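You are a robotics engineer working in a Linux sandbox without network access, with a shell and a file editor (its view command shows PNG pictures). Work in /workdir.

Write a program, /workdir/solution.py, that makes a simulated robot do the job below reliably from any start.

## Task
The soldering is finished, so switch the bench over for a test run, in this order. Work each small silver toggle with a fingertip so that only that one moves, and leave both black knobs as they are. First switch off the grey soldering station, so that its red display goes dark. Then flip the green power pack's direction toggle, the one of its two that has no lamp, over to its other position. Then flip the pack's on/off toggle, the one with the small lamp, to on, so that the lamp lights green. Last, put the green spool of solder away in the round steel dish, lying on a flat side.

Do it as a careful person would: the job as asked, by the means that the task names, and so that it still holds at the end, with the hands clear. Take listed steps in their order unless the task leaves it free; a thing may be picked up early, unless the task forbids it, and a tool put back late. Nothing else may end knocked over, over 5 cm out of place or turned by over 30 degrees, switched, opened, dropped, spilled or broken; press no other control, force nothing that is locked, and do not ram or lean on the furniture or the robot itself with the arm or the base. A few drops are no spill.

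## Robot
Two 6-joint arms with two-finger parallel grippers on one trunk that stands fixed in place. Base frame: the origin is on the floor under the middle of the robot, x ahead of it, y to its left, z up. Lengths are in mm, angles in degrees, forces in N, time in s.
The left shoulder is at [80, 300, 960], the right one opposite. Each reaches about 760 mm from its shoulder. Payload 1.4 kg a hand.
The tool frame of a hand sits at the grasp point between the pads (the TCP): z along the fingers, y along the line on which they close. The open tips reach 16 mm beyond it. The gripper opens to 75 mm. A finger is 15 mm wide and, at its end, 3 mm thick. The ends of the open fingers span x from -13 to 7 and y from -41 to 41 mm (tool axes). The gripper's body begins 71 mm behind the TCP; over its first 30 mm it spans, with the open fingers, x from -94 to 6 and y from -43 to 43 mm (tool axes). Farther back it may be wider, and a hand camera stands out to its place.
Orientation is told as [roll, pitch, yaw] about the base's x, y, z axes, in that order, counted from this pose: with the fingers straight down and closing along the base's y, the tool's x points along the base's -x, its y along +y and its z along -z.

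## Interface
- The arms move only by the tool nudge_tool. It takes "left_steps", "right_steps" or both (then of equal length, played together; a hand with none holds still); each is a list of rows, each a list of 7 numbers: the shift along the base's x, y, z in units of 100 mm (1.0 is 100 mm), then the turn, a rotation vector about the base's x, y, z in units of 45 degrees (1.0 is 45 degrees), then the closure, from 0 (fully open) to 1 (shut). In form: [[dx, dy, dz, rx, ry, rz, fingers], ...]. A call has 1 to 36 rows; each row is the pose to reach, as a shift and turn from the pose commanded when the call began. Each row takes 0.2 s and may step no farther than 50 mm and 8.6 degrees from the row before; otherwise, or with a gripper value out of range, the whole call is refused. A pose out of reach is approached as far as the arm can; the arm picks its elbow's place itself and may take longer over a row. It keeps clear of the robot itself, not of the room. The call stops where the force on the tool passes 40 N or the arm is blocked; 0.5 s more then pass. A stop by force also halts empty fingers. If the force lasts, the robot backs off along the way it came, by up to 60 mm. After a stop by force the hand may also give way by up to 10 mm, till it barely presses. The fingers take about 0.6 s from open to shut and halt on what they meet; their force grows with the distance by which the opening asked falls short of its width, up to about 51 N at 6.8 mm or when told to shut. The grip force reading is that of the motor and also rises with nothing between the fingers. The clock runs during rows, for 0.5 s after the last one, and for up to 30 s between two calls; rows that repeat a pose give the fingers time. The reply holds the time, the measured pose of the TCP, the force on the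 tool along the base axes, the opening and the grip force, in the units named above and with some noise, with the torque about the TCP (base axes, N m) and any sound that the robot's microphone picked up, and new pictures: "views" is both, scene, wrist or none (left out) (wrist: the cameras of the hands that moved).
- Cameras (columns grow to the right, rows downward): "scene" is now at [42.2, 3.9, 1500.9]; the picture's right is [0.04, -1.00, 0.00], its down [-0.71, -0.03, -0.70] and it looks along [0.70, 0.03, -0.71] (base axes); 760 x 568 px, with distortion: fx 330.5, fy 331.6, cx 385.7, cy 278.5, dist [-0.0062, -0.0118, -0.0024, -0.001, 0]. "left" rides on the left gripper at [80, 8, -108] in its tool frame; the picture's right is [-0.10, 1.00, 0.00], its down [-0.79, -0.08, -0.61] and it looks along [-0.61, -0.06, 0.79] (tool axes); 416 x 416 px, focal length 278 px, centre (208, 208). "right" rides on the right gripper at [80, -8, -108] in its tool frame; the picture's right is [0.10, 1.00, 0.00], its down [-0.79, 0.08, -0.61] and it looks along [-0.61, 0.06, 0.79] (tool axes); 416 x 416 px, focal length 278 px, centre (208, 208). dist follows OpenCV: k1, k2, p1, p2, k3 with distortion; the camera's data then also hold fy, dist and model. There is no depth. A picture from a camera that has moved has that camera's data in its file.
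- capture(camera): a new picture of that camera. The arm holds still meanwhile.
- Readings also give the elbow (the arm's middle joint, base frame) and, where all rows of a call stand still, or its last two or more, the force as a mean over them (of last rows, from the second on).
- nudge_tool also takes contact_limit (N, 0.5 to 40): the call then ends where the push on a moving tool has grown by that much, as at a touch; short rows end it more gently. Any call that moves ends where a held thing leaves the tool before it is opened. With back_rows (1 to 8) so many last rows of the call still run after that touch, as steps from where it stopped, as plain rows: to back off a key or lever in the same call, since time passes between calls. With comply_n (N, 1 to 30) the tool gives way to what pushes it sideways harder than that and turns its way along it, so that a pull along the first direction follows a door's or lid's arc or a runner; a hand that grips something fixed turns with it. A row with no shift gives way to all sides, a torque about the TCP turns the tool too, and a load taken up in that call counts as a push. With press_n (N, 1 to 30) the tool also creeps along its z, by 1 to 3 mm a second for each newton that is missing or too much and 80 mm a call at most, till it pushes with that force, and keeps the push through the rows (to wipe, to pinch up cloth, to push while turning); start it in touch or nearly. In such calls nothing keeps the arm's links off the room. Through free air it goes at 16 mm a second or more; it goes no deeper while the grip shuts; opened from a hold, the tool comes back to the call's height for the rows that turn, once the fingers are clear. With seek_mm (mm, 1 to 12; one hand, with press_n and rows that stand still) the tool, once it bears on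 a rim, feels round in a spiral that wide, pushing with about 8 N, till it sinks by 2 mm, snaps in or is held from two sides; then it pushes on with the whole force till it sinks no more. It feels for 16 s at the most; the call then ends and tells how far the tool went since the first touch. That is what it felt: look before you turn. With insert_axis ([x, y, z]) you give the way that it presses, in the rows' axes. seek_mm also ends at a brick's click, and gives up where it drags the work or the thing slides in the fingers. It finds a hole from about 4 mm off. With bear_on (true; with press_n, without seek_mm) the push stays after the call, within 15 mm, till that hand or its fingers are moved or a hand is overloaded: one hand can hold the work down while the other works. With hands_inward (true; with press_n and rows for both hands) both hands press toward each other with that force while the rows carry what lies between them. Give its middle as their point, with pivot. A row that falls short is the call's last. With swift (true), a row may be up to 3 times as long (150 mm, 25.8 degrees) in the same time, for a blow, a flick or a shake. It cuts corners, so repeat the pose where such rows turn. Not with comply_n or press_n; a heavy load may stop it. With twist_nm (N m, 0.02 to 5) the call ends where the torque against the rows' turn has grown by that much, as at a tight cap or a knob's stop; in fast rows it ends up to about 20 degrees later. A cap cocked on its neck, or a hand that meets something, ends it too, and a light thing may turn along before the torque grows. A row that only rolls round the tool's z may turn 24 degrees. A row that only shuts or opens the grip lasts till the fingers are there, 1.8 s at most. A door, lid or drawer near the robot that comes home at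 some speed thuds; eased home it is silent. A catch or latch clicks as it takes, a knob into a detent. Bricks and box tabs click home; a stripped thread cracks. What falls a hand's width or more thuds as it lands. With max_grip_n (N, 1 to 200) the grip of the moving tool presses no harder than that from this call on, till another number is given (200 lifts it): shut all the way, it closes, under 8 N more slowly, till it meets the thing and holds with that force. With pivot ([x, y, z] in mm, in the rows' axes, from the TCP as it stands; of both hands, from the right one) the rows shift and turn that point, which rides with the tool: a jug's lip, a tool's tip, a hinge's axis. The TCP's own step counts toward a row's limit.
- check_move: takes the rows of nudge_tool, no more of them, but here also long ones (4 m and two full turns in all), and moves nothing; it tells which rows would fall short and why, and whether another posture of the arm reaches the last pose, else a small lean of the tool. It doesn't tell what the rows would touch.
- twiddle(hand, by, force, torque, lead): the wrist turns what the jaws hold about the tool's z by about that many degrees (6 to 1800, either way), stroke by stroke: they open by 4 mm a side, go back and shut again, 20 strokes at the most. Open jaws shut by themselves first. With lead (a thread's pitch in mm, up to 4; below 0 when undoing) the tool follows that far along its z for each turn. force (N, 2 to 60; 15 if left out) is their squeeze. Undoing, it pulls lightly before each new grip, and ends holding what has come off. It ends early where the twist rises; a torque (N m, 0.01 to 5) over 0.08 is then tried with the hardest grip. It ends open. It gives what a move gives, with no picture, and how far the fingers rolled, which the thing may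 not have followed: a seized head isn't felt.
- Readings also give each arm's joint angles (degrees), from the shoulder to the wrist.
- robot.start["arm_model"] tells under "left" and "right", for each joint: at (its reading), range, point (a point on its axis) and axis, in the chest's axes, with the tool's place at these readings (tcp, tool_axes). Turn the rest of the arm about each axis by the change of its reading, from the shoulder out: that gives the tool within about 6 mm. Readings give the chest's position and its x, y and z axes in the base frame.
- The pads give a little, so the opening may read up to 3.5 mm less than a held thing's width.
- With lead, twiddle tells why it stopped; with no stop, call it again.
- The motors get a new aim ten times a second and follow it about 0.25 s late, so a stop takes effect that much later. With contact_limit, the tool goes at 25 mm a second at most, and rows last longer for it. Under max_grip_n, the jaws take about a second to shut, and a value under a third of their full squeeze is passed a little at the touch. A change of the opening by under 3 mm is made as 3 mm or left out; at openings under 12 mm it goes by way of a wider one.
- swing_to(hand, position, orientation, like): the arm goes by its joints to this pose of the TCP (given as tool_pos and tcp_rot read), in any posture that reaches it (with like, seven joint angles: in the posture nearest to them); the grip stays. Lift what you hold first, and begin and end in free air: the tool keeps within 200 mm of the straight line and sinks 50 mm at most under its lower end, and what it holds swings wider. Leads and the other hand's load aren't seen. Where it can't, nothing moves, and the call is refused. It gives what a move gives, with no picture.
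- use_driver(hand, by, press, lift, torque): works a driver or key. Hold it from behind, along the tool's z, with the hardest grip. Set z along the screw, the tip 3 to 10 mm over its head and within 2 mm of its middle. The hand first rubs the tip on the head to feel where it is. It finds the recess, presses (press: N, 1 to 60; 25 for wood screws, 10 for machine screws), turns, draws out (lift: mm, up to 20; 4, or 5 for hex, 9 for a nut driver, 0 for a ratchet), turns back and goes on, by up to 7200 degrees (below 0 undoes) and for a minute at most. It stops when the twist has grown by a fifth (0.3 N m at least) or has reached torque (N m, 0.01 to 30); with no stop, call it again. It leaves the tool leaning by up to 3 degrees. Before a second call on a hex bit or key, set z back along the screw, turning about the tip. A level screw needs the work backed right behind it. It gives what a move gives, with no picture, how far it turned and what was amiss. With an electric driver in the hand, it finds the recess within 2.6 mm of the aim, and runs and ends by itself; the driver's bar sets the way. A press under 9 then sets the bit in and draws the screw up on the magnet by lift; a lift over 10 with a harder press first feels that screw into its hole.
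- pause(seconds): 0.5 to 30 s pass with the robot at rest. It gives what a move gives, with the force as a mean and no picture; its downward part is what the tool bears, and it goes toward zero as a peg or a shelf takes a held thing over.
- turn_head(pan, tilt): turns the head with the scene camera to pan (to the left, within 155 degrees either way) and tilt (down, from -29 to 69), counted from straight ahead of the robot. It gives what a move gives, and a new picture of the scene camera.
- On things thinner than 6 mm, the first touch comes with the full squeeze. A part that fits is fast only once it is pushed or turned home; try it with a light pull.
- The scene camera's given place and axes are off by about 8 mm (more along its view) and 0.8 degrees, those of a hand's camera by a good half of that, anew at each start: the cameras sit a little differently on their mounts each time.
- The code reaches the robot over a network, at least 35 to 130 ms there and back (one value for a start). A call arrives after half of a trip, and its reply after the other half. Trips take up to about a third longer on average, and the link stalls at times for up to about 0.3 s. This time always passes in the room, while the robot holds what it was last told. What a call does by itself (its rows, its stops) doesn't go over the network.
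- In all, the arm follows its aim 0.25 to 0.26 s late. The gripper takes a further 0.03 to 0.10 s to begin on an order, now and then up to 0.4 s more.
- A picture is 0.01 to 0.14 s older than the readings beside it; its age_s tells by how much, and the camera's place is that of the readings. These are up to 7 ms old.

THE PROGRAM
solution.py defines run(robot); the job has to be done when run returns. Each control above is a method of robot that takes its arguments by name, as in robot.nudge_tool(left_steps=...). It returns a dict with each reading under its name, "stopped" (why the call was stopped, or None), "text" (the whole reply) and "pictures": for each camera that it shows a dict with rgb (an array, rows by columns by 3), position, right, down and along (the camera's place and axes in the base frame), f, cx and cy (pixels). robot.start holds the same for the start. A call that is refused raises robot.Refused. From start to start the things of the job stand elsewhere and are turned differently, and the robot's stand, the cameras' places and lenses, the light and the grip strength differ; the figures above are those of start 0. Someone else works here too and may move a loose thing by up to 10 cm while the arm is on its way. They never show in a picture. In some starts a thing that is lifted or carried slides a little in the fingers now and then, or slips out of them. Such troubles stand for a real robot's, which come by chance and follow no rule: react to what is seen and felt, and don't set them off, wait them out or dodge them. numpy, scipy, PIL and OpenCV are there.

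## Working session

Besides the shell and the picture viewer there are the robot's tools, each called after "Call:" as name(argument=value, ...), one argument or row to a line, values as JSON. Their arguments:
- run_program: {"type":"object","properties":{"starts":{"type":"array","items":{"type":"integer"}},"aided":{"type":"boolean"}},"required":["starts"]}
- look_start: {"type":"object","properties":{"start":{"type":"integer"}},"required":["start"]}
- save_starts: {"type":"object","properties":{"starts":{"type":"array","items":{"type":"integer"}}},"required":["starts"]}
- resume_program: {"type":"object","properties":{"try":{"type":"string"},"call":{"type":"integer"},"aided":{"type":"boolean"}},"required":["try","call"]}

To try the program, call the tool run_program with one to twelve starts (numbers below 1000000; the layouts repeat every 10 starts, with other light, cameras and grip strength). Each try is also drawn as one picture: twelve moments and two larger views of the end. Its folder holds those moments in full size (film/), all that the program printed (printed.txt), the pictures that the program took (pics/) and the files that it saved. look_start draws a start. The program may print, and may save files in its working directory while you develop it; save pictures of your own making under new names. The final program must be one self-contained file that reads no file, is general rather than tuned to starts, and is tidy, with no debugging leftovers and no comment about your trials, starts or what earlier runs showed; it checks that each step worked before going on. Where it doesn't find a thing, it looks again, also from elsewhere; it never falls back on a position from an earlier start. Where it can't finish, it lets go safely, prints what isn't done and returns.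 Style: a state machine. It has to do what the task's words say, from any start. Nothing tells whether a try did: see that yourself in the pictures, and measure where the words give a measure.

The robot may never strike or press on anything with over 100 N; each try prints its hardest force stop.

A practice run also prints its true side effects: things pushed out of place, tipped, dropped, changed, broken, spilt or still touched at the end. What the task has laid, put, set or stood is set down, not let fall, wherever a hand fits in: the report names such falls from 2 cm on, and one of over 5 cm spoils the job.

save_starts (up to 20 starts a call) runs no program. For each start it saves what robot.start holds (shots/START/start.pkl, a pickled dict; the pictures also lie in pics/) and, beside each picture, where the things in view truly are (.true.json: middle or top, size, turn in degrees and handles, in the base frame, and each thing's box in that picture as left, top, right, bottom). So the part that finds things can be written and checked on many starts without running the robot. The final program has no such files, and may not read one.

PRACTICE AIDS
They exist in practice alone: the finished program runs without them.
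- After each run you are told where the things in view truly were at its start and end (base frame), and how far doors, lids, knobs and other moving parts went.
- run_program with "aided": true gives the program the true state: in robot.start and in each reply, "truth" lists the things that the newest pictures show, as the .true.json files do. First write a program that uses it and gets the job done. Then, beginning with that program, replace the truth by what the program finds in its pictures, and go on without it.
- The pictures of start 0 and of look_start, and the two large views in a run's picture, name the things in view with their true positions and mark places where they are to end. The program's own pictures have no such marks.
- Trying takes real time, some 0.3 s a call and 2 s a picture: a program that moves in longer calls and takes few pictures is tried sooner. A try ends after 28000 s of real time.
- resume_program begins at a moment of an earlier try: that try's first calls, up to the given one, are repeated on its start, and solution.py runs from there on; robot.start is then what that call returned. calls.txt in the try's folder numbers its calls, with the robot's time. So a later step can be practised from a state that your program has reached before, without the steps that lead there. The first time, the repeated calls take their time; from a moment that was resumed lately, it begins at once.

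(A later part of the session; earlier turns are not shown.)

```bash
cd /workdir && ls && wc -l src/*.py && cat build.sh && cat src/a_head.py src/b_panel.py
```

```text
build.sh
dev
pics
runs
shots
solution.py
src
src_015
start0
  131 src/a_head.py
  253 src/b_panel.py
  183 src/c_arm.py
  112 src/d_hand.py
   76 src/e_toggle.py
  152 src/f_spool.py
  445 src/g_job.py
 1352 total
cd /workdir; cat src/[a-g]_*.py dev/logwrap.py > solution.py
if [ "$1" = spool ]; then cat >> solution.py <<'F'
def _skip(self):
    for s in self.switches: s.done = True
    return self.survey_spool
Job.inspect_panel = _skip
F
fi
python3 -c "import solution"
"""Switch a model railway bench over from soldering to a test run.

Lengths are in mm and angles in degrees. A panel's frame has its origin in the
middle of its top plate, x along its lettering, y toward ON and z up.
"""
from copy import copy
from dataclasses import dataclass
from itertools import product

import cv2
import numpy as np
from scipy.optimize import least_squares, minimize
from scipy.spatial.transform import Rotation

UP = np.array([0.0, 0.0, 1.0])


class Trouble(Exception):
    """A step could not be done; the text says why."""


# ---------------------------------------------------------------- geometry

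def turn(vector):
    return Rotation.from_rotvec(vector, degrees=True).as_matrix()


def turn_between(start, end):
    return Rotation.from_matrix(end @ start.T).as_rotvec(degrees=True)


def ring(radius, z=0.0, count=36):
    a = np.linspace(0, 2 * np.pi, count, endpoint=False)
    return np.column_stack([radius * np.cos(a), radius * np.sin(a), np.full(count, z)])


@dataclass
class Pose:
    """A frame: its origin and its axes (as columns)."""
    p: np.ndarray
    R: np.ndarray

    def out(self, points):
        return np.asarray(points, float) @ self.R.T + self.p

    def into(self, points):
        return (np.asarray(points, float) - self.p) @ self.R

    def __matmul__(self, inner):
        left, _, right = np.linalg.svd(self.R @ inner.R)
        return Pose(self.out(inner.p), left @ right)

    def inverse(self):
        return Pose(-self.p @ self.R, self.R.T)

    def shifted(self, by):
        return Pose(self.p + by, self.R)

    def nudged(self, by):
        """Shifted by the first three numbers and turned by the last three."""
        return Pose(self.p + by[:3], turn(by[3:]) @ self.R)

    @property
    def yaw(self):
        return np.degrees(np.arctan2(self.R[1, 0], self.R[0, 0]))


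def level(position, yaw=0.0):
    return Pose(np.array(position, float), turn(UP * yaw))


class View:
    """A picture with its camera. `hidden` marks the pixels that the hand covers."""

    def __init__(self, picture, balance=1.0, pose=None):
        self.rgb = np.float32(np.asarray(picture["rgb"]) * balance)
        axes = np.column_stack([picture[k] for k in ("right", "down", "along")])
        self.pose = pose or Pose(np.array(picture["position"], float), axes)
        self.focal = np.array([picture["f"], picture.get("fy", picture["f"])])
        self.centre = np.array([picture["cx"], picture["cy"]]) - 0.5
        self.dist = np.array(picture.get("dist", np.zeros(5)), float)
        self.hidden = np.zeros(self.rgb.shape[:2], bool)

    def pixels(self, points):
        q = self.pose.into(points)
        x, y = np.moveaxis(q[..., :2] / np.maximum(q[..., 2:], 1.0), -1, 0)
        k1, k2, p1, p2, k3 = self.dist
        r = np.minimum(x * x + y * y, 3.0)
        gain = 1 + r * (k1 + r * (k2 + r * k3))
        return np.stack([x * gain + 2 * p1 * x * y + p2 * (r + 2 * x * x),
                         y * gain + 2 * p2 * x * y + p1 * (r + 2 * y * y)], -1) * self.focal + self.centre

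    def ray(self, pixel):
        """The line of sight through a pixel, per mm of depth."""
        flat = cv2.undistortPoints((np.reshape(pixel, (1, 1, 2)) - self.centre) / self.focal, np.eye(3), self.dist)
        return self.pose.R @ (*flat[0, 0], 1)

    def on_level(self, pixel, z):
        """Where the line of sight through a pixel meets the level plane at height z."""
        ray = self.ray(pixel)
        return self.pose.p + ray * (z - self.pose.p[2]) / min(ray[2], -1e-3)

    def read(self, image, pixels):
        """The values of an image at a grid of pixels, and which of these are in sight."""
        grid = np.float32(np.clip(pixels, -4000, 4000))
        return (cv2.remap(image, grid, None, cv2.INTER_LINEAR, borderMode=cv2.BORDER_REPLICATE),
                cv2.remap(np.uint8(~self.hidden), grid, None, cv2.INTER_NEAREST) > 0)

    def sample(self, image, points):
        return self.read(image, self.pixels(points))


def blur(image, sigma):
    return cv2.GaussianBlur(image, (0, 0), sigma)


def white_balance(picture):
    """The gains that take a camera's colour cast out, from a picture of the mostly grey room."""
    rgb = blur(np.float32(picture["rgb"]), 1.5) + 1
    return np.median(rgb.mean(-1, keepdims=True) / rgb, axis=(0, 1))


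def softened(misses):
    """Misses beyond 1 count for less and less."""
    return np.sign(misses) * np.sqrt(np.log1p(misses ** 2))


def fill_hull(image, pixels, value):
    hull = cv2.convexHull(np.int32(np.clip(pixels, -4000, 4000) * 16))
    cv2.fillConvexPoly(image, hull, value, shift=4)


# ---------------------------------------------------------------- the two control panels

LEVER_LENGTH, LEVER_RADIUS, LEVER_LEAN, LEVER_PIVOT = 19.5, 2.7, 20.0, 2.0
RIM = 4.0                       # the case shows this wide round the plate
DRAWING_SCALE = 4               # pixels per mm


@dataclass
class Panel:
    """What a control box looks like. Marks are (x, y, width, height) on its plate."""
    name: str
    size: tuple                 # length, width and height of the case
    colours: dict
    labels: dict
    brand: tuple
    toggles: dict
    knob: tuple                 # x, y, radius, height
    vantage: tuple              # for a close look: the fingertips' place (outward, left, up), dip and roll
    lamp: tuple = None
    display: tuple = None

    def __post_init__(self):
        self.half = np.array(self.size[:2]) / 2
        self.screws = [(*((self.half - 2 * RIM) * s), 3.2, 3.2) for s in product((-1, 1), repeat=2)]
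        self.drawing = self.draw()
        self.marks = [*self.labels.values(), self.brand, *[(x, y, 8, 8) for x, y, _, _ in self.screws]]
        if self.lamp:
            self.marks.append(self.lamp)
        if self.display:
            x, y, width, height = self.display
            self.marks += [(x + side * width / 2, y - height / 2, 8, 10) for side in (-1, 1)]

    def draw(self):
        """The top of the box, seen from above, with y growing downward."""
        canvas = np.empty((*(2 * self.half[::-1] * DRAWING_SCALE).astype(int), 3), np.float32)
        canvas[:] = self.colours["case"]

        def paint(mark, colour, shape=np.ones((2, 2))):
            size = np.int32(np.round(np.array(mark[2:]) * DRAWING_SCALE))
            x, y = np.int32(np.round((mark[:2] + self.half) * DRAWING_SCALE - size / 2))
            cover = cv2.resize(np.float32(shape[::-1]), size, interpolation=cv2.INTER_AREA)
            area = canvas[y:y + size[1], x:x + size[0]]
            area += cover[..., None] * (self.colours[colour] - area)

        disc = cv2.circle(np.zeros((201, 201)), (100, 100), 100, 1, -1)
        paint((0, 0, *(2 * self.half - 2 * RIM)), "plate")
        for text, mark in self.labels.items():
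            paint(mark, "ink", lettering(text))
        paint(self.brand, "brand")
        for mark in self.screws:
            paint(mark, "metal", disc)
        for x, y in self.toggles.values():
            paint((x, y, 10, 10), "metal", disc)
        x, y, radius, _ = self.knob
        paint((x, y, 2 * radius, 2 * radius), "knob", disc)
        if self.lamp:
            paint(self.lamp, "lamp", disc)
        if self.display:
            paint(self.display, "display")
        return canvas

    def lever(self, toggle, side, along):
        """Points on the axis of a lever that leans toward +y (side 1) or -y (side -1)."""
        lean = np.radians(LEVER_LEAN * side)
        return (*self.toggles[toggle], LEVER_PIVOT) + np.outer(along, (0, np.sin(lean), np.cos(lean)))


def lettering(text):
    sheet = np.zeros((120, 80 * len(text)), np.uint8)
    cv2.putText(sheet, text, (10, 95), cv2.FONT_HERSHEY_SIMPLEX, 3, 1, 11)
    x, y, w, h = cv2.boundingRect(sheet)
    return sheet[y:y + h, x:x + w]


PACK = Panel(
    "power pack", (170, 110, 52),
    colours=dict(case=(45, 75, 68), plate=(205, 205, 200), ink=(60, 60, 60), brand=(150, 90, 85),
                 metal=(140, 140, 145), knob=(40, 40, 42), lamp=(35, 55, 40)),
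    labels={"ON": (-60, 7, 14, 6.8), "OFF": (-60, -35, 19, 6.8), "LEFT": (-29, 7, 21.5, 6.2),
            "RIGHT": (-29, -35, 21.5, 5), "SLOW": (4.8, 21.7, 17.5, 4.2), "HALF": (54.2, 21.7, 17, 4.2),
            "STOP": (5.4, -26, 17.2, 4.4), "FULL": (55, -26, 17, 4.4), "12 V DC 1 A": (31, -45, 53, 6.5)},
    brand=(-44.5, 40.7, 40, 10), lamp=(-60, 24, 9, 9),
    toggles={"power": (-60, -14), "direction": (-29, -14)}, knob=(30, -2, 21, 20), vantage=((-100, 0, 75), 55, 0))

STATION = Panel(
    "soldering station", (115, 130, 70),
    colours=dict(case=(115, 120, 130), plate=(72, 75, 84), ink=(215, 215, 215), brand=(175, 175, 180),
                 metal=(150, 150, 155), knob=(30, 30, 32), display=(110, 25, 25)),
    labels={"ON": (-39, -1, 14.5, 7), "OFF": (-38, -45, 18, 7), "C": (39.5, 32, 6.5, 7.5),
            "50 W": (29, 53, 20, 6), "250": (-5.3, -1.3, 11, 4.4), "150": (-3.8, -37.3, 11, 4.4),
            "450": (34, -37.3, 11.5, 4.4)},
    brand=(-17, 53.5, 38.5, 8.5), display=(-0.5, 33.3, 54, 21.5),
    toggles={"power": (-38, -23)}, knob=(14, -20, 16, 20), vantage=((-105, -20, 90), 27, -105))


def paleness(rgb):
    """Brightness, with strong colours counted as dark: lit or not, lamp and display look alike."""
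    chroma = rgb.max(-1) - rgb.min(-1)
    return np.maximum(rgb.mean(-1) - 1.5 * np.maximum(chroma - 30, 0), 15).astype(np.float32)


def search_panel(view, panel, frames, reach, cell):
    """Slide the panel's drawing over each frame's plane. Gives (score, pose) for each, the best first."""
    def channels(rgb):
        return np.dstack([np.log(rgb.mean(-1) + 25), 1.5 * np.log((rgb[..., 0] + 40) / (rgb[..., 1] + 40))])

    def detail(image, seen):
        seen = np.float32(seen)[..., None].repeat(2, -1)
        fine, broad = (blur(image * seen, s / cell) / (blur(seen, s / cell) + 1e-4) for s in (1.8, 12))
        return (fine - broad) * seen

    small = cv2.resize(panel.drawing, np.int32(2 * panel.half / cell), interpolation=cv2.INTER_AREA)
    model = detail(channels(small), np.ones(small.shape[:2]))
    model /= np.linalg.norm(model)
    steps = int(reach / cell)
    x, y = np.meshgrid(*[(np.arange(n + 2 * steps) - (n - 1) / 2 - steps) * cell for n in model.shape[1::-1]])
    grid, image, fits = np.dstack([x, y, 0 * x]), channels(view.rgb), []
    for frame in frames:
        found = detail(*view.sample(image, frame.out(grid)))
        energy = cv2.matchTemplate(found ** 2, np.ones_like(model), cv2.TM_CCORR)
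        scores = cv2.matchTemplate(found, model, cv2.TM_CCORR) / np.sqrt(energy + 0.005 * model.size)
        _, score, _, at = cv2.minMaxLoc(scores)
        fits.append((score, frame @ level((*(np.array(at) - steps) * cell, 0))))
    return sorted(fits, key=lambda fit: -fit[0])


def spot_panel(view, panel, near, heights):
    """The rough, level pose of a panel in a view of the whole bench; or None."""
    def frames(place, heights, yaws):
        return [level(view.on_level(view.pixels(place), z), yaw) for z, yaw in product(heights, yaws)]

    _, rough = search_panel(view, panel, frames(near, heights, range(0, 360, 10)), 420, 4)[0]
    if len(heights) > 1:
        heights = rough.p[2] + np.arange(-40, 41, 10)
    score, pose = search_panel(view, panel, frames(rough.p, heights, rough.yaw + np.arange(-8, 9, 2)), 30, 2)[0]
    return pose if score > 0.35 else None


def render_panel(view, panel, pose):
    """How the flat of the panel should look in this view, and where nothing stands before it."""
    height, width = panel.drawing.shape[:2]
    corners = np.array(list(product((-1, 1), repeat=2)))
    source = (corners + 1) / 2 * (width, height) - 0.5
    target = view.pixels(pose.out(np.column_stack([corners * panel.half, np.zeros(4)])))
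    warp = cv2.getPerspectiveTransform(np.float32(source), np.float32(target * 3 + 1))
    size = np.array(view.rgb.shape[1::-1])
    layers = np.dstack([paleness(panel.drawing), np.ones((height, width), np.float32)])
    image, inside = cv2.split(cv2.resize(cv2.warpPerspective(layers, warp, size * 3), size,
                                         interpolation=cv2.INTER_AREA))
    free = np.uint8((inside > 0.99) & ~view.hidden)
    x, y, radius, top = panel.knob
    fill_hull(free, view.pixels(pose.out(np.vstack([ring(radius + 1), ring(radius, top + 1)]) + (x, y, 0))), 0)
    return blur(image, 0.6) / (blur(inside, 0.6) + 1e-4), free


def match_marks(view, panel, pose, slack):
    """Look for each mark within `slack` pixels of its expected place.

    Gives (point, pixel) for those found, and the number of marks that should be in sight.
    """
    image = np.pad(blur(paleness(view.rgb), 0.5), slack, mode="edge")
    model, free = render_panel(view, panel, pose)
    matches, in_sight = [], 0
    for x, y, w, h in panel.marks:
        box = [(x + sx * (w / 2 + 2.5), y + sy * (h / 2 + 2.5), 0) for sx, sy in product((-1, 1), repeat=2)]
        outline = view.pixels(pose.out(box))
        mask = np.zeros_like(free)
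        fill_hull(mask, outline, 1)
        mask &= free
        if mask.sum() < max(40, 0.45 * cv2.contourArea(cv2.convexHull(np.float32(outline)))):
            continue
        in_sight += 1
        left, top, width, height = cv2.boundingRect(mask)
        patch = np.s_[top:top + height, left:left + width]
        window = image[top:top + height + 2 * slack, left:left + width + 2 * slack]
        scores = cv2.matchTemplate(window, model[patch], cv2.TM_CCOEFF_NORMED, mask=mask[patch])
        scores = np.nan_to_num(scores, nan=0, posinf=0, neginf=0)
        _, score, _, (i, j) = cv2.minMaxLoc(scores)
        if score > 0.5 and 0 < min(i, j) and max(i, j) < 2 * slack:
            shift = np.array([i + peak(scores[j, i - 1:i + 2]), j + peak(scores[j - 1:j + 2, i])]) - slack
            matches.append(((x, y, 0), view.pixels(pose.out((x, y, 0))) + shift))
    return matches, in_sight


def peak(three):
    a, b, c = three
    return 0.5 * (a - c) / min(a - 2 * b + c, -1e-6)


def track_panel(view, panel, guess, tilt):
    """Fit the panel's marks, from a close guess: how many agree (0 where too few do), and the pose."""
    x = np.zeros(6)
    for slack in (12, 6, 3):
        matches, in_sight = match_marks(view, panel, guess.nudged(x), slack)
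        if len(matches) < 4:
            return 0, None
        points, pixels = map(np.array, zip(*matches))

        def misses(x):
            return view.pixels(guess.nudged(x).out(points)) - pixels

        for scale in (slack / 3, 0.6):
            x = least_squares(lambda x: np.r_[softened(misses(x).ravel() / scale), x[:3] / 30, x[3:] / tilt], x).x
    good = points[np.linalg.norm(misses(x), axis=1) < 1.5]
    if len(good) < max(4, 0.5 * in_sight) or np.ptp(good[:, :2], axis=0).min() < 25:
        return 0, None
    return len(good), guess.nudged(x)


def find_panel(view, panel, guess, tilt):
    """The panel's exact pose in a close view, or None. The guess may be some centimetres and `tilt` degrees off."""
    frames = [Pose(view.pose.p + (guess.p - view.pose.p) * farther, turn(UP * yaw) @ guess.R)
              for farther in np.geomspace(0.8, 1.25, 11) for yaw in np.linspace(-1.5, 1.5, 5) * tilt]
    rough = [pose for _, pose in search_panel(view, panel, frames, 60, 2)[:4]]
    return max((track_panel(view, panel, pose, tilt) for pose in [*rough, guess]), key=lambda fit: fit[0])[1]


def colours_at(view, pose, mark, share):
    """Colours from the middle `share` of a mark; Trouble where too little of it is in sight."""
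    x, y, w, h = mark
    steps = np.linspace(-0.5, 0.5, 15) * share
    grid = [[(x + u * w, y + v * h, 0.5) for u in steps] for v in steps]
    colours, seen = view.sample(view.rgb, pose.out(grid))
    if seen.mean() < 0.8:
        raise Trouble("its light is out of sight")
    return colours[seen]


def display_is_lit(view, pose):
    red, green, _ = colours_at(view, pose, STATION.display, 0.85).T
    return np.mean((red > 100) & (red > 1.4 * green)) > 0.04


def lamp_is_lit(view, pose):
    red, green, _ = np.median(colours_at(view, pose, PACK.lamp, 0.45), axis=0)
    return green > 150 and green > red + 15


def lean_of(view, panel, pose, toggle):
    """The side (1 or -1) to which a lever leans: where its outline stands out on the plain plate."""
    grey = blur(view.rgb.mean(-1), 0.8)
    edges = np.hypot(*np.gradient(grey))
    strength = {}
    for side in (-1, 1):
        shaft = panel.lever(toggle, side, (14, LEVER_LENGTH + LEVER_RADIUS))[:, None] + ring(LEVER_RADIUS + 0.5, count=8)
        mask = np.zeros(grey.shape, np.uint8)
        fill_hull(mask, view.pixels(pose.out(shaft.reshape(-1, 3))), 1)
        strength[side] = cv2.mean(edges, mask & ~view.hidden)[0]
    side = max(strength, key=strength.get)
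    if not strength[side] > 1.5 * strength[-side] > 0:
        raise Trouble(f"it cannot be seen which way the {toggle} toggle leans")
    return side
```

```bash
cd /workdir && cat src/c_arm.py src/d_hand.py src/e_toggle.py
```

```text
# ---------------------------------------------------------------- the arms

FINGERS_DOWN = np.diag([-1.0, 1.0, -1.0])
TIP = np.array([6.0, 0.0, 16.0])        # the camera-side corner of the shut fingertips, tool frame
CAMERA = np.array([80.0, 0.0, -108.0])
OPEN_WIDTH = 75.0
MOVING_JOINTS = [0, 1, 3, 4, 5, 6]


def hand_axes(heading, dip, roll):
    """Fingers toward `heading`, `dip` below the level, and rolled about their own length."""
    return turn(UP * heading) @ turn((0, dip - 90, 0)) @ FINGERS_DOWN @ turn(UP * roll)


def tool_at(position, axes, point=TIP):
    """The tool pose that puts a point of the hand at this position."""
    return Pose(np.asarray(position, float) - axes @ point, axes)


class Linkage:
    """Kinematics of one arm: a swivel, three pitch joints, a side bend and a roll."""

    def __init__(self, start, side):
        model = start["arm_model"][side]
        chest = Pose(np.array(start["chest position"]), np.array(start["chest axes"]).T)
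        self.at, self.range, points, axes = (np.array(model[k])[MOVING_JOINTS]
                                             for k in ("at", "range", "point", "axis"))
        self.points = chest.out(points)
        self.axes = (axes / np.linalg.norm(axes, axis=1)[:, None]) @ chest.R.T
        self.tool = chest @ Pose(np.array(model["tcp"]), np.array(model["tool_axes"]).T)
        swivel, shoulder, elbow, wrist, bend, roll = self.points
        cross = roll + self.axes[5] * ((bend - roll) @ self.axes[5])
        self.cross = self.tool.into(cross)
        self.offset = np.linalg.norm((shoulder - swivel)[:2])
        self.links = np.linalg.norm([elbow - shoulder, wrist - elbow, cross - wrist], axis=1)
        self.signs = np.sign([self.axes[0, 2], 1, 1, 1, -self.axes[4] @ self.tool.R[:, 0],
                              self.axes[5] @ self.tool.R[:, 2]])
        self.zero = self.at - self.signs * self.posture(self.tool)[0]

    def posture(self, pose):
        """The six angles that give this pose, and how much reach they leave to spare."""
        upper, fore, hand = self.links
        cross = pose.out(self.cross) - (*self.points[0, :2], self.points[1, 2])
        swivel = np.arctan2(cross[1], cross[0])
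        c, s = np.cos(swivel), np.sin(swivel)
        x, y, z = (np.array([[c, s, 0], [-s, c, 0], [0, 0, 1]]) @ pose.R).T
        dip = np.arctan2(-z[2], z[0])
        out = np.hypot(*cross[:2]) - self.offset - hand * np.cos(dip)
        high = cross[2] + hand * np.sin(dip)
        span = np.hypot(out, high)
        flex = np.arccos(np.clip((span ** 2 - upper ** 2 - fore ** 2) / (2 * upper * fore), -1, 1))
        lift = np.arctan2(high, out) + np.arctan2(fore * np.sin(flex), upper + fore * np.cos(flex))
        under = np.array([-np.sin(dip), 0, -np.cos(dip)])
        angles = [swivel, -lift, flex, dip + lift - flex, np.arcsin(z[1]), np.arctan2(-y @ under, x @ under)]
        return np.degrees(angles), upper + fore - span

    def joints(self, pose):
        return self.zero + self.signs * self.posture(pose)[0]

    def spare(self, pose):
        """Reach to spare (mm), and the room to the nearest joint stop (degrees)."""
        angles, reach = self.posture(pose)
        joints = self.zero + self.signs * angles
        return reach, min((joints - self.range[:, 0]).min(), (self.range[:, 1] - joints).min())

    def pose(self, joints):
        pose = self.tool
        for point, axis, change in reversed(list(zip(self.points, self.axes, joints - self.at))):
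            R = turn(axis * change)
            pose = Pose(point - R @ point, R) @ pose
        return pose

    def bearing(self, position):
        x, y = (position - self.points[0])[:2]
        return np.degrees(np.arctan2(y, x))

    def arc(self, position, left=0.0, up=0.0):
        """The turns of swivel and shoulder that carry a point of the hand so far to the left and up."""
        radius = np.linalg.norm((position - self.points[0])[:2])
        return self.signs * np.degrees([left / radius, -up / (radius - self.offset), 0, 0, 0, 0])

    def swung(self, pose, left=0.0, up=0.0, point=TIP):
        return self.pose(self.joints(pose) + self.arc(pose.out(point), left, up))

    def eased(self, pose, spare):
        """This pose, or else the same fingertip position with the hand as much flatter as it takes."""
        across = turn(UP * self.bearing(pose.p))[:, 1]
        for flatter in np.arange(0, 45, 0.25):
            candidate = tool_at(pose.out(TIP), turn(-across * flatter) @ pose.R)
            reach, room = self.spare(candidate)
            if reach > spare and room > 1.5:
                return candidate
        raise Trouble("it is out of the arm's reach")


class Arm:
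    """One arm with its gripper and camera.

    Friction makes each joint trail its aim by its SLACK. So a move leads every joint by that
    much and takes the lead back at the end, which leaves the aim where the arm stands.
    """
    SLACK = np.array([0.18, 0.75, 0.15, 0.25, 0.25, 0.25])

    def __init__(self, robot, side):
        self.robot, self.side = robot, side
        self.linkage = Linkage(robot.start, side)
        self.read(robot.start)
        self.home = self.tool
        self.closure = 0.0
        self.mount = self.tool.inverse() @ View(robot.start["pictures"][side]).pose
        self.balance = white_balance(robot.start["pictures"][side])
        self.calibrated = False

    def read(self, reply):
        axes = Rotation.from_euler("xyz", reply[f"{self.side}_tcp_rot"], degrees=True).as_matrix()
        self.tool = Pose(np.array(reply[f"{self.side}_tool_pos"], float), axes @ FINGERS_DOWN)
        self.joints = self.linkage.joints(self.tool)
        self.width = reply[f"{self.side}_grip_width"]

    def send(self, changes, **options):
        """Play rows that change the joints' aims by these angles."""
        origin = self.linkage.pose(self.joints)
        poses = [self.linkage.pose(self.joints + change) for change in changes]
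        rows = [[*(pose.p - origin.p) / 100, *turn_between(origin.R, pose.R) / 45, self.closure] for pose in poses]
        reply = self.robot.nudge_tool(**{f"{self.side}_steps": np.array(rows).tolist()}, **options)
        self.read(reply)
        return reply

    def turn_joints(self, change, step):
        """Turn the joints in step, the hand by at most `step` mm a row and slower toward the end."""
        track = [self.linkage.pose(self.joints + k * change) for k in np.linspace(0, 1, 11)]
        rows = 10 * max(max(np.linalg.norm(a.p - b.p) / step, np.linalg.norm(turn_between(a.R, b.R)) / 6.5)
                        for a, b in zip(track, track[1:]))
        if rows > 22:
            end = self.joints + change
            self.turn_joints(change / 2, step)
            return self.turn_joints(end - self.joints, step)
        strides = np.cumsum([0.5] + [1.0] * int(rows) + [0.6, 0.3, 0.1, 0.0])
        lead = self.SLACK * np.sign(change) * (np.abs(change) > 0.05)
        if self.send([lead, *(lead + np.outer(strides / strides[-1], change)), change])["stopped"]:
            raise Trouble(f"the {self.side} arm was stopped on its way")

    def move(self, goal, step=30.0, spare=1.5):
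        self.turn_joints(self.linkage.joints(self.linkage.eased(goal, spare)) - self.joints, step)

    def glide(self, goal):
        """Move along a straight line, in short legs."""
        start = self.tool
        legs = int(np.linalg.norm(goal.p - start.p) / 100) + 1
        for share in np.arange(1, legs + 1) / legs:
            self.move(start.nudged(share * np.r_[goal.p - start.p, turn_between(start.R, goal.R)]), step=20.0)

    def rise(self, by):
        """Lift or lower the fingertips by the shoulder alone, with the rest of the arm held stiff."""
        self.turn_joints(self.linkage.arc(self.tool.out(TIP), up=by), step=10.0)

    def settle(self, height, within=2.0):
        """Bring the fingertips to this height."""
        for _ in range(5):
            miss = height - self.tool.out(TIP)[2]
            if abs(miss) < within:
                return
            self.rise(miss + 0.15 * max(-miss, 0))
            if miss < -12 and height - self.tool.out(TIP)[2] < miss + 2:
                self.rise(-miss)
                raise Trouble("something is under the fingers")

    def push(self, left=0.0, up=0.0):
        """Swing the aim of the stiff arm, whether the hand can follow or not; return the reply."""
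        change = self.linkage.arc(self.tool.out(TIP), left, up)
        return self.send(np.outer(np.linspace(0, 1, int(abs(left) / 3 + abs(up) / 6) + 2)[1:], change))

    def grip(self, width, **options):
        self.closure = 1 - width / OPEN_WIDTH
        self.send(np.zeros((4, 6)), **options)

    def look(self):
        self.read(self.robot.pause(seconds=0.5))
        picture = self.robot.capture(camera=self.side)["pictures"][self.side]
        view = View(picture, self.balance, self.tool @ self.mount)
        view.hidden = hand_outline(view, self.tool, self.width)
        return view

# ---------------------------------------------------------------- the hand's own shape

def finger_points(width, behind):
    """Points round both fingers, at these distances behind their tips."""
    points = []
    for back, sign in product(behind, (-1, 1)):
        thick = np.interp(back, (0, 20, 70), (1.5, 7.5, 29))
        for x, y in product(np.linspace(TIP[0], -8 - 0.78 * back, 2 + int(back / 12)), (0, thick / 2, thick)):
            points.append((x, sign * (width / 2 + y), TIP[2] - back))
    return np.array(points)


def body_points(width):
    """Points round the gripper's body, its motor and its camera."""
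    across = np.linspace(-1, 1, 9)
    points = [list(product(np.linspace(-94, 6, 9), across * 45, (-71, -86, -101))),
              list(product(np.linspace(-94, 6, 9), across * (width / 2 + 31), (-54, -80)))]
    points += [ring(radius, z, 12) + (-44, 0, 0) for z, radius in ((-125, 30), (-150, 30), (-180, 42), (-220, 45))]
    points += [ring(radius, z, 8) + (88, 0, -118) for z, radius in ((-18, 10), (0, 22), (18, 10))]
    points += [np.linspace((0, 0, -122), (70, 0, -118), 5)]
    return np.vstack(points)


def hand_outline(view, tool, width):
    """The pixels of the hand's camera that its fingers and body cover."""
    covered = np.zeros(view.rgb.shape[:2], np.uint8)
    fingers = finger_points(width, (0, 20, 70))
    for sign in (-1, 1):
        fill_hull(covered, view.pixels(tool.out(fingers[fingers[:, 1] * sign >= 0])), 1)
    reach = max(45, width / 2 + 31)
    fill_hull(covered, view.pixels(tool.out(list(product((-94, 6), (-reach, reach), (-54, -95))))), 1)
    return cv2.dilate(covered, np.ones((5, 5))) > 0


def fingertip_pixel(grey, expected):
    """The end of the dark finger that points up the picture near this pixel, or None."""
    half, zoom = 24, 4
    left, top = np.int32(expected) - half
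    window = cv2.resize(blur(grey, 0.6)[top:top + 2 * half, left:left + 2 * half], None,
                        fx=zoom, fy=zoom, interpolation=cv2.INTER_CUBIC)
    dark, light = np.percentile(window, (3, 60))
    _, parts = cv2.connectedComponents(np.uint8(window < (dark + light) / 2))
    root = parts[-1][parts[-1] > 0]
    if light < 1.4 * dark or not len(root):
        return None
    rows, columns = np.nonzero(parts == np.bincount(root).argmax())
    end = columns[rows < rows.min() + 3 * zoom]
    if rows.min() == 0 or np.ptp(end) > 9 * zoom:
        return None
    return (np.array([end.mean(), rows.min()]) + 0.5) / zoom - 0.5 + (left, top)


def lift_clear(arm):
    """Raise the hand above all that stands on the bench."""
    lacking = arm.home.p[2] + 100 - arm.tool.p[2]
    if lacking > 10:
        arm.rise(lacking)


def calibrate(arm):
    """Learn where the camera sits on the hand, from the open fingertips against the pale bench."""
    lift_clear(arm)
    arm.closure = 0.0
    tips = np.array([TIP + (0, sign * (OPEN_WIDTH / 2 + 1), 0) for sign in (-1, 1)])
    inward = -np.sign(arm.home.p[1])
    palest = 0
    for number, (ahead, aside) in enumerate(((50, 0), (80, 30), (60, 60), (100, 0), (30, 90), (110, 70))):
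        arm.move(Pose(arm.home.p + (ahead, aside * inward, 150), hand_axes(0, 65, 0)))
        view = arm.look()
        palest = np.maximum(palest, view.rgb.mean(-1))
        found = [fingertip_pixel(palest, pixel) for pixel in view.pixels(arm.tool.out(tips))]
        if number == 0 or any(pixel is None for pixel in found):
            continue
        fit = least_squares(lambda x: (view.pixels(arm.tool.out(tips - x)) - found).ravel(), np.zeros(3))
        if np.abs(fit.fun).max() < 2 and np.linalg.norm(fit.x) < 20:
            arm.mount = arm.mount.shifted(fit.x)
            arm.calibrated = True
            return
    raise Trouble(f"the {arm.side} camera does not show the fingertips")


# ---------------------------------------------------------------- keeping clear

def risk(margin, wanted):
    """A cost that is 1 at the wanted margin and rises steeply below it."""
    return (wanted / margin) ** 2 if margin > 1 else wanted ** 2 * (3 - 2 * margin)


def gap_to_box(points, pose, panel):
    beyond = np.abs(pose.into(points) + UP * panel.size[2] / 2) - np.array(panel.size) / 2
    return np.linalg.norm(np.maximum(beyond, 0), axis=1) + np.minimum(beyond.max(1), 0)


def gap_to_post(points, top, radius):
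    """Distance to an upright cylinder, given the middle of its top."""
    beyond = np.column_stack([np.linalg.norm((points - top)[:, :2], axis=1) - radius, points[:, 2] - top[2]])
    return np.linalg.norm(np.maximum(beyond, 0), axis=1) + np.minimum(beyond.max(1), 0)


def gap_to_panels(points, placed, spared=None):
    """The least distance to the boxes, their knobs and every lever but the spared one."""
    gaps = []
    for panel, pose in placed:
        x, y, radius, top = panel.knob
        gaps += [gap_to_box(points, pose, panel), gap_to_post(points, pose.out((x, y, top)), radius)]
        for toggle, side in product(panel.toggles, (-1, 1)):
            if (panel.name, toggle) != spared:
                end = pose.out(panel.lever(toggle, side, [LEVER_LENGTH + LEVER_RADIUS])[0])
                gaps.append(gap_to_post(points, end, LEVER_RADIUS))
    return np.min(gaps)



# ---------------------------------------------------------------- flipping a toggle

class Stroke:
    """A fingertip's sweep across one lever, toward +y (side 1) or -y (side -1) of its panel.

    The arm is held stiff and only swivels. Its posture is the hand's turn aside, its dip and
    its roll, and how far the tip reaches past the lever's shaft. With the gripper open, the
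    lower finger alone does the work and the hand rides higher.
    """
    START, CONTACT, END = -19.0, -4.0, 14.0         # along the stroke, from the lever's pivot

    def __init__(self, linkage, panel, pose, toggle, side, width, posture):
        self.linkage, self.width, self.posture = linkage, width, posture
        aside, self.dip, roll, self.past = posture
        x, y = panel.toggles[toggle]
        bearing = linkage.bearing(pose.out((x, y, 0)))
        axes = hand_axes(bearing + aside, self.dip, roll)
        self.finger = TIP - (0, np.sign(axes[2, 1]) * (width / 2 + 1.5) * bool(width), 0)
        height = 16.5 + 3 * axes[2, 2]              # a steep finger has to cross the shaft farther below the ball
        self.contact = pose.out((x, y + side * self.CONTACT, height)) + self.past * axes[:, 2]
        self.tool = tool_at(self.contact, axes, self.finger)
        self.way = np.sign(turn(UP * bearing)[:, 1] @ pose.R[:, 1] * side)
        self.facing = axes[:, 0] @ pose.R[:, 1] * side

    def tool_for(self, along, above=0.0, beyond=0.0):
        """The tool's pose with the fingertip so far past the lever's pivot, over its track and beyond it."""
        outward = turn(UP * self.linkage.bearing(self.contact))[:, 0]
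        return self.linkage.swung(self.tool.shifted(outward * beyond), self.way * (along - self.CONTACT), above,
                                  self.finger)

    def progress(self, tool):
        """Where the fingertip is: beyond its track, along it, and above it."""
        finger, shoulder = tool.out(self.finger), (*self.linkage.points[0, :2], self.linkage.points[1, 2])
        radius = np.linalg.norm(self.contact - shoulder)
        swing = np.radians(self.linkage.bearing(finger) - self.linkage.bearing(self.contact))
        return np.array([np.linalg.norm(finger - shoulder) - radius,
                         self.CONTACT + self.way * radius * swing, (finger - self.contact)[2]])

    def will_catch(self, tool):
        """Whether a sweep from here takes the lever below its ball, and with enough of the finger."""
        beyond, along, above = self.progress(tool)
        c, s = np.cos(np.radians(self.dip)), np.sin(np.radians(self.dip))
        return (along < self.START + 8 and -3.5 < beyond * s + above * c < 3
                and 3.5 < self.past + beyond * c - above * s < 13)


def plan_stroke(linkage, placed, panel, toggle, side, earlier=None):
    """The best stroke: in easy reach, clear of all else, flat, and with the fingers' straight edge leading."""
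    pose = placed[panel.name][1]
    clouds = {width: np.vstack([finger_points(width, np.arange(20, 71, 10)), body_points(width)])
              for width in (0.0, OPEN_WIDTH)}

    def cost(posture, width):
        stroke = Stroke(linkage, panel, pose, toggle, side, width, posture)
        reach, room = linkage.spare(stroke.tool)
        cloud, ahead = stroke.tool.out(clouds[width]), pose.R[:, 1] * side
        swept = np.vstack([cloud + ahead * (along - stroke.CONTACT) for along in (stroke.START, 0, stroke.END)])
        gap = gap_to_panels(swept, placed.values(), (panel.name, toggle))
        camera_height = (stroke.tool.out(CAMERA) - stroke.contact)[2]
        return (risk(reach, 8) + risk(gap, 5) + risk(room, 3) + risk(camera_height, 18) + (stroke.dip / 70) ** 2
                + 0.2 * (stroke.past - 7.5) ** 2 + 6 * (1 - stroke.facing) + 0.4 * bool(width))

    if earlier:
        posture, width = earlier.posture, earlier.width
    else:
        options = [((aside, dip, roll, 7.5), width) for aside, dip, roll, width in
                   product((-15, 0, 15), range(0, 72, 6), (-100, -90, -70, 70, 90, 100), clouds)
                   if dip < 30 or not width]
        posture, width = min(options, key=lambda option: cost(*option))
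    simplex = posture + np.vstack([np.zeros(4), np.diag((4, 3, 5, -1))])
    best = minimize(cost, posture, (width,), "Nelder-Mead", options=dict(initial_simplex=simplex, maxfev=150))
    if best.fun > 30:
        raise Trouble(f"the {panel.name}'s toggle is out of reach")
    return Stroke(linkage, panel, pose, toggle, side, width, best.x)
```

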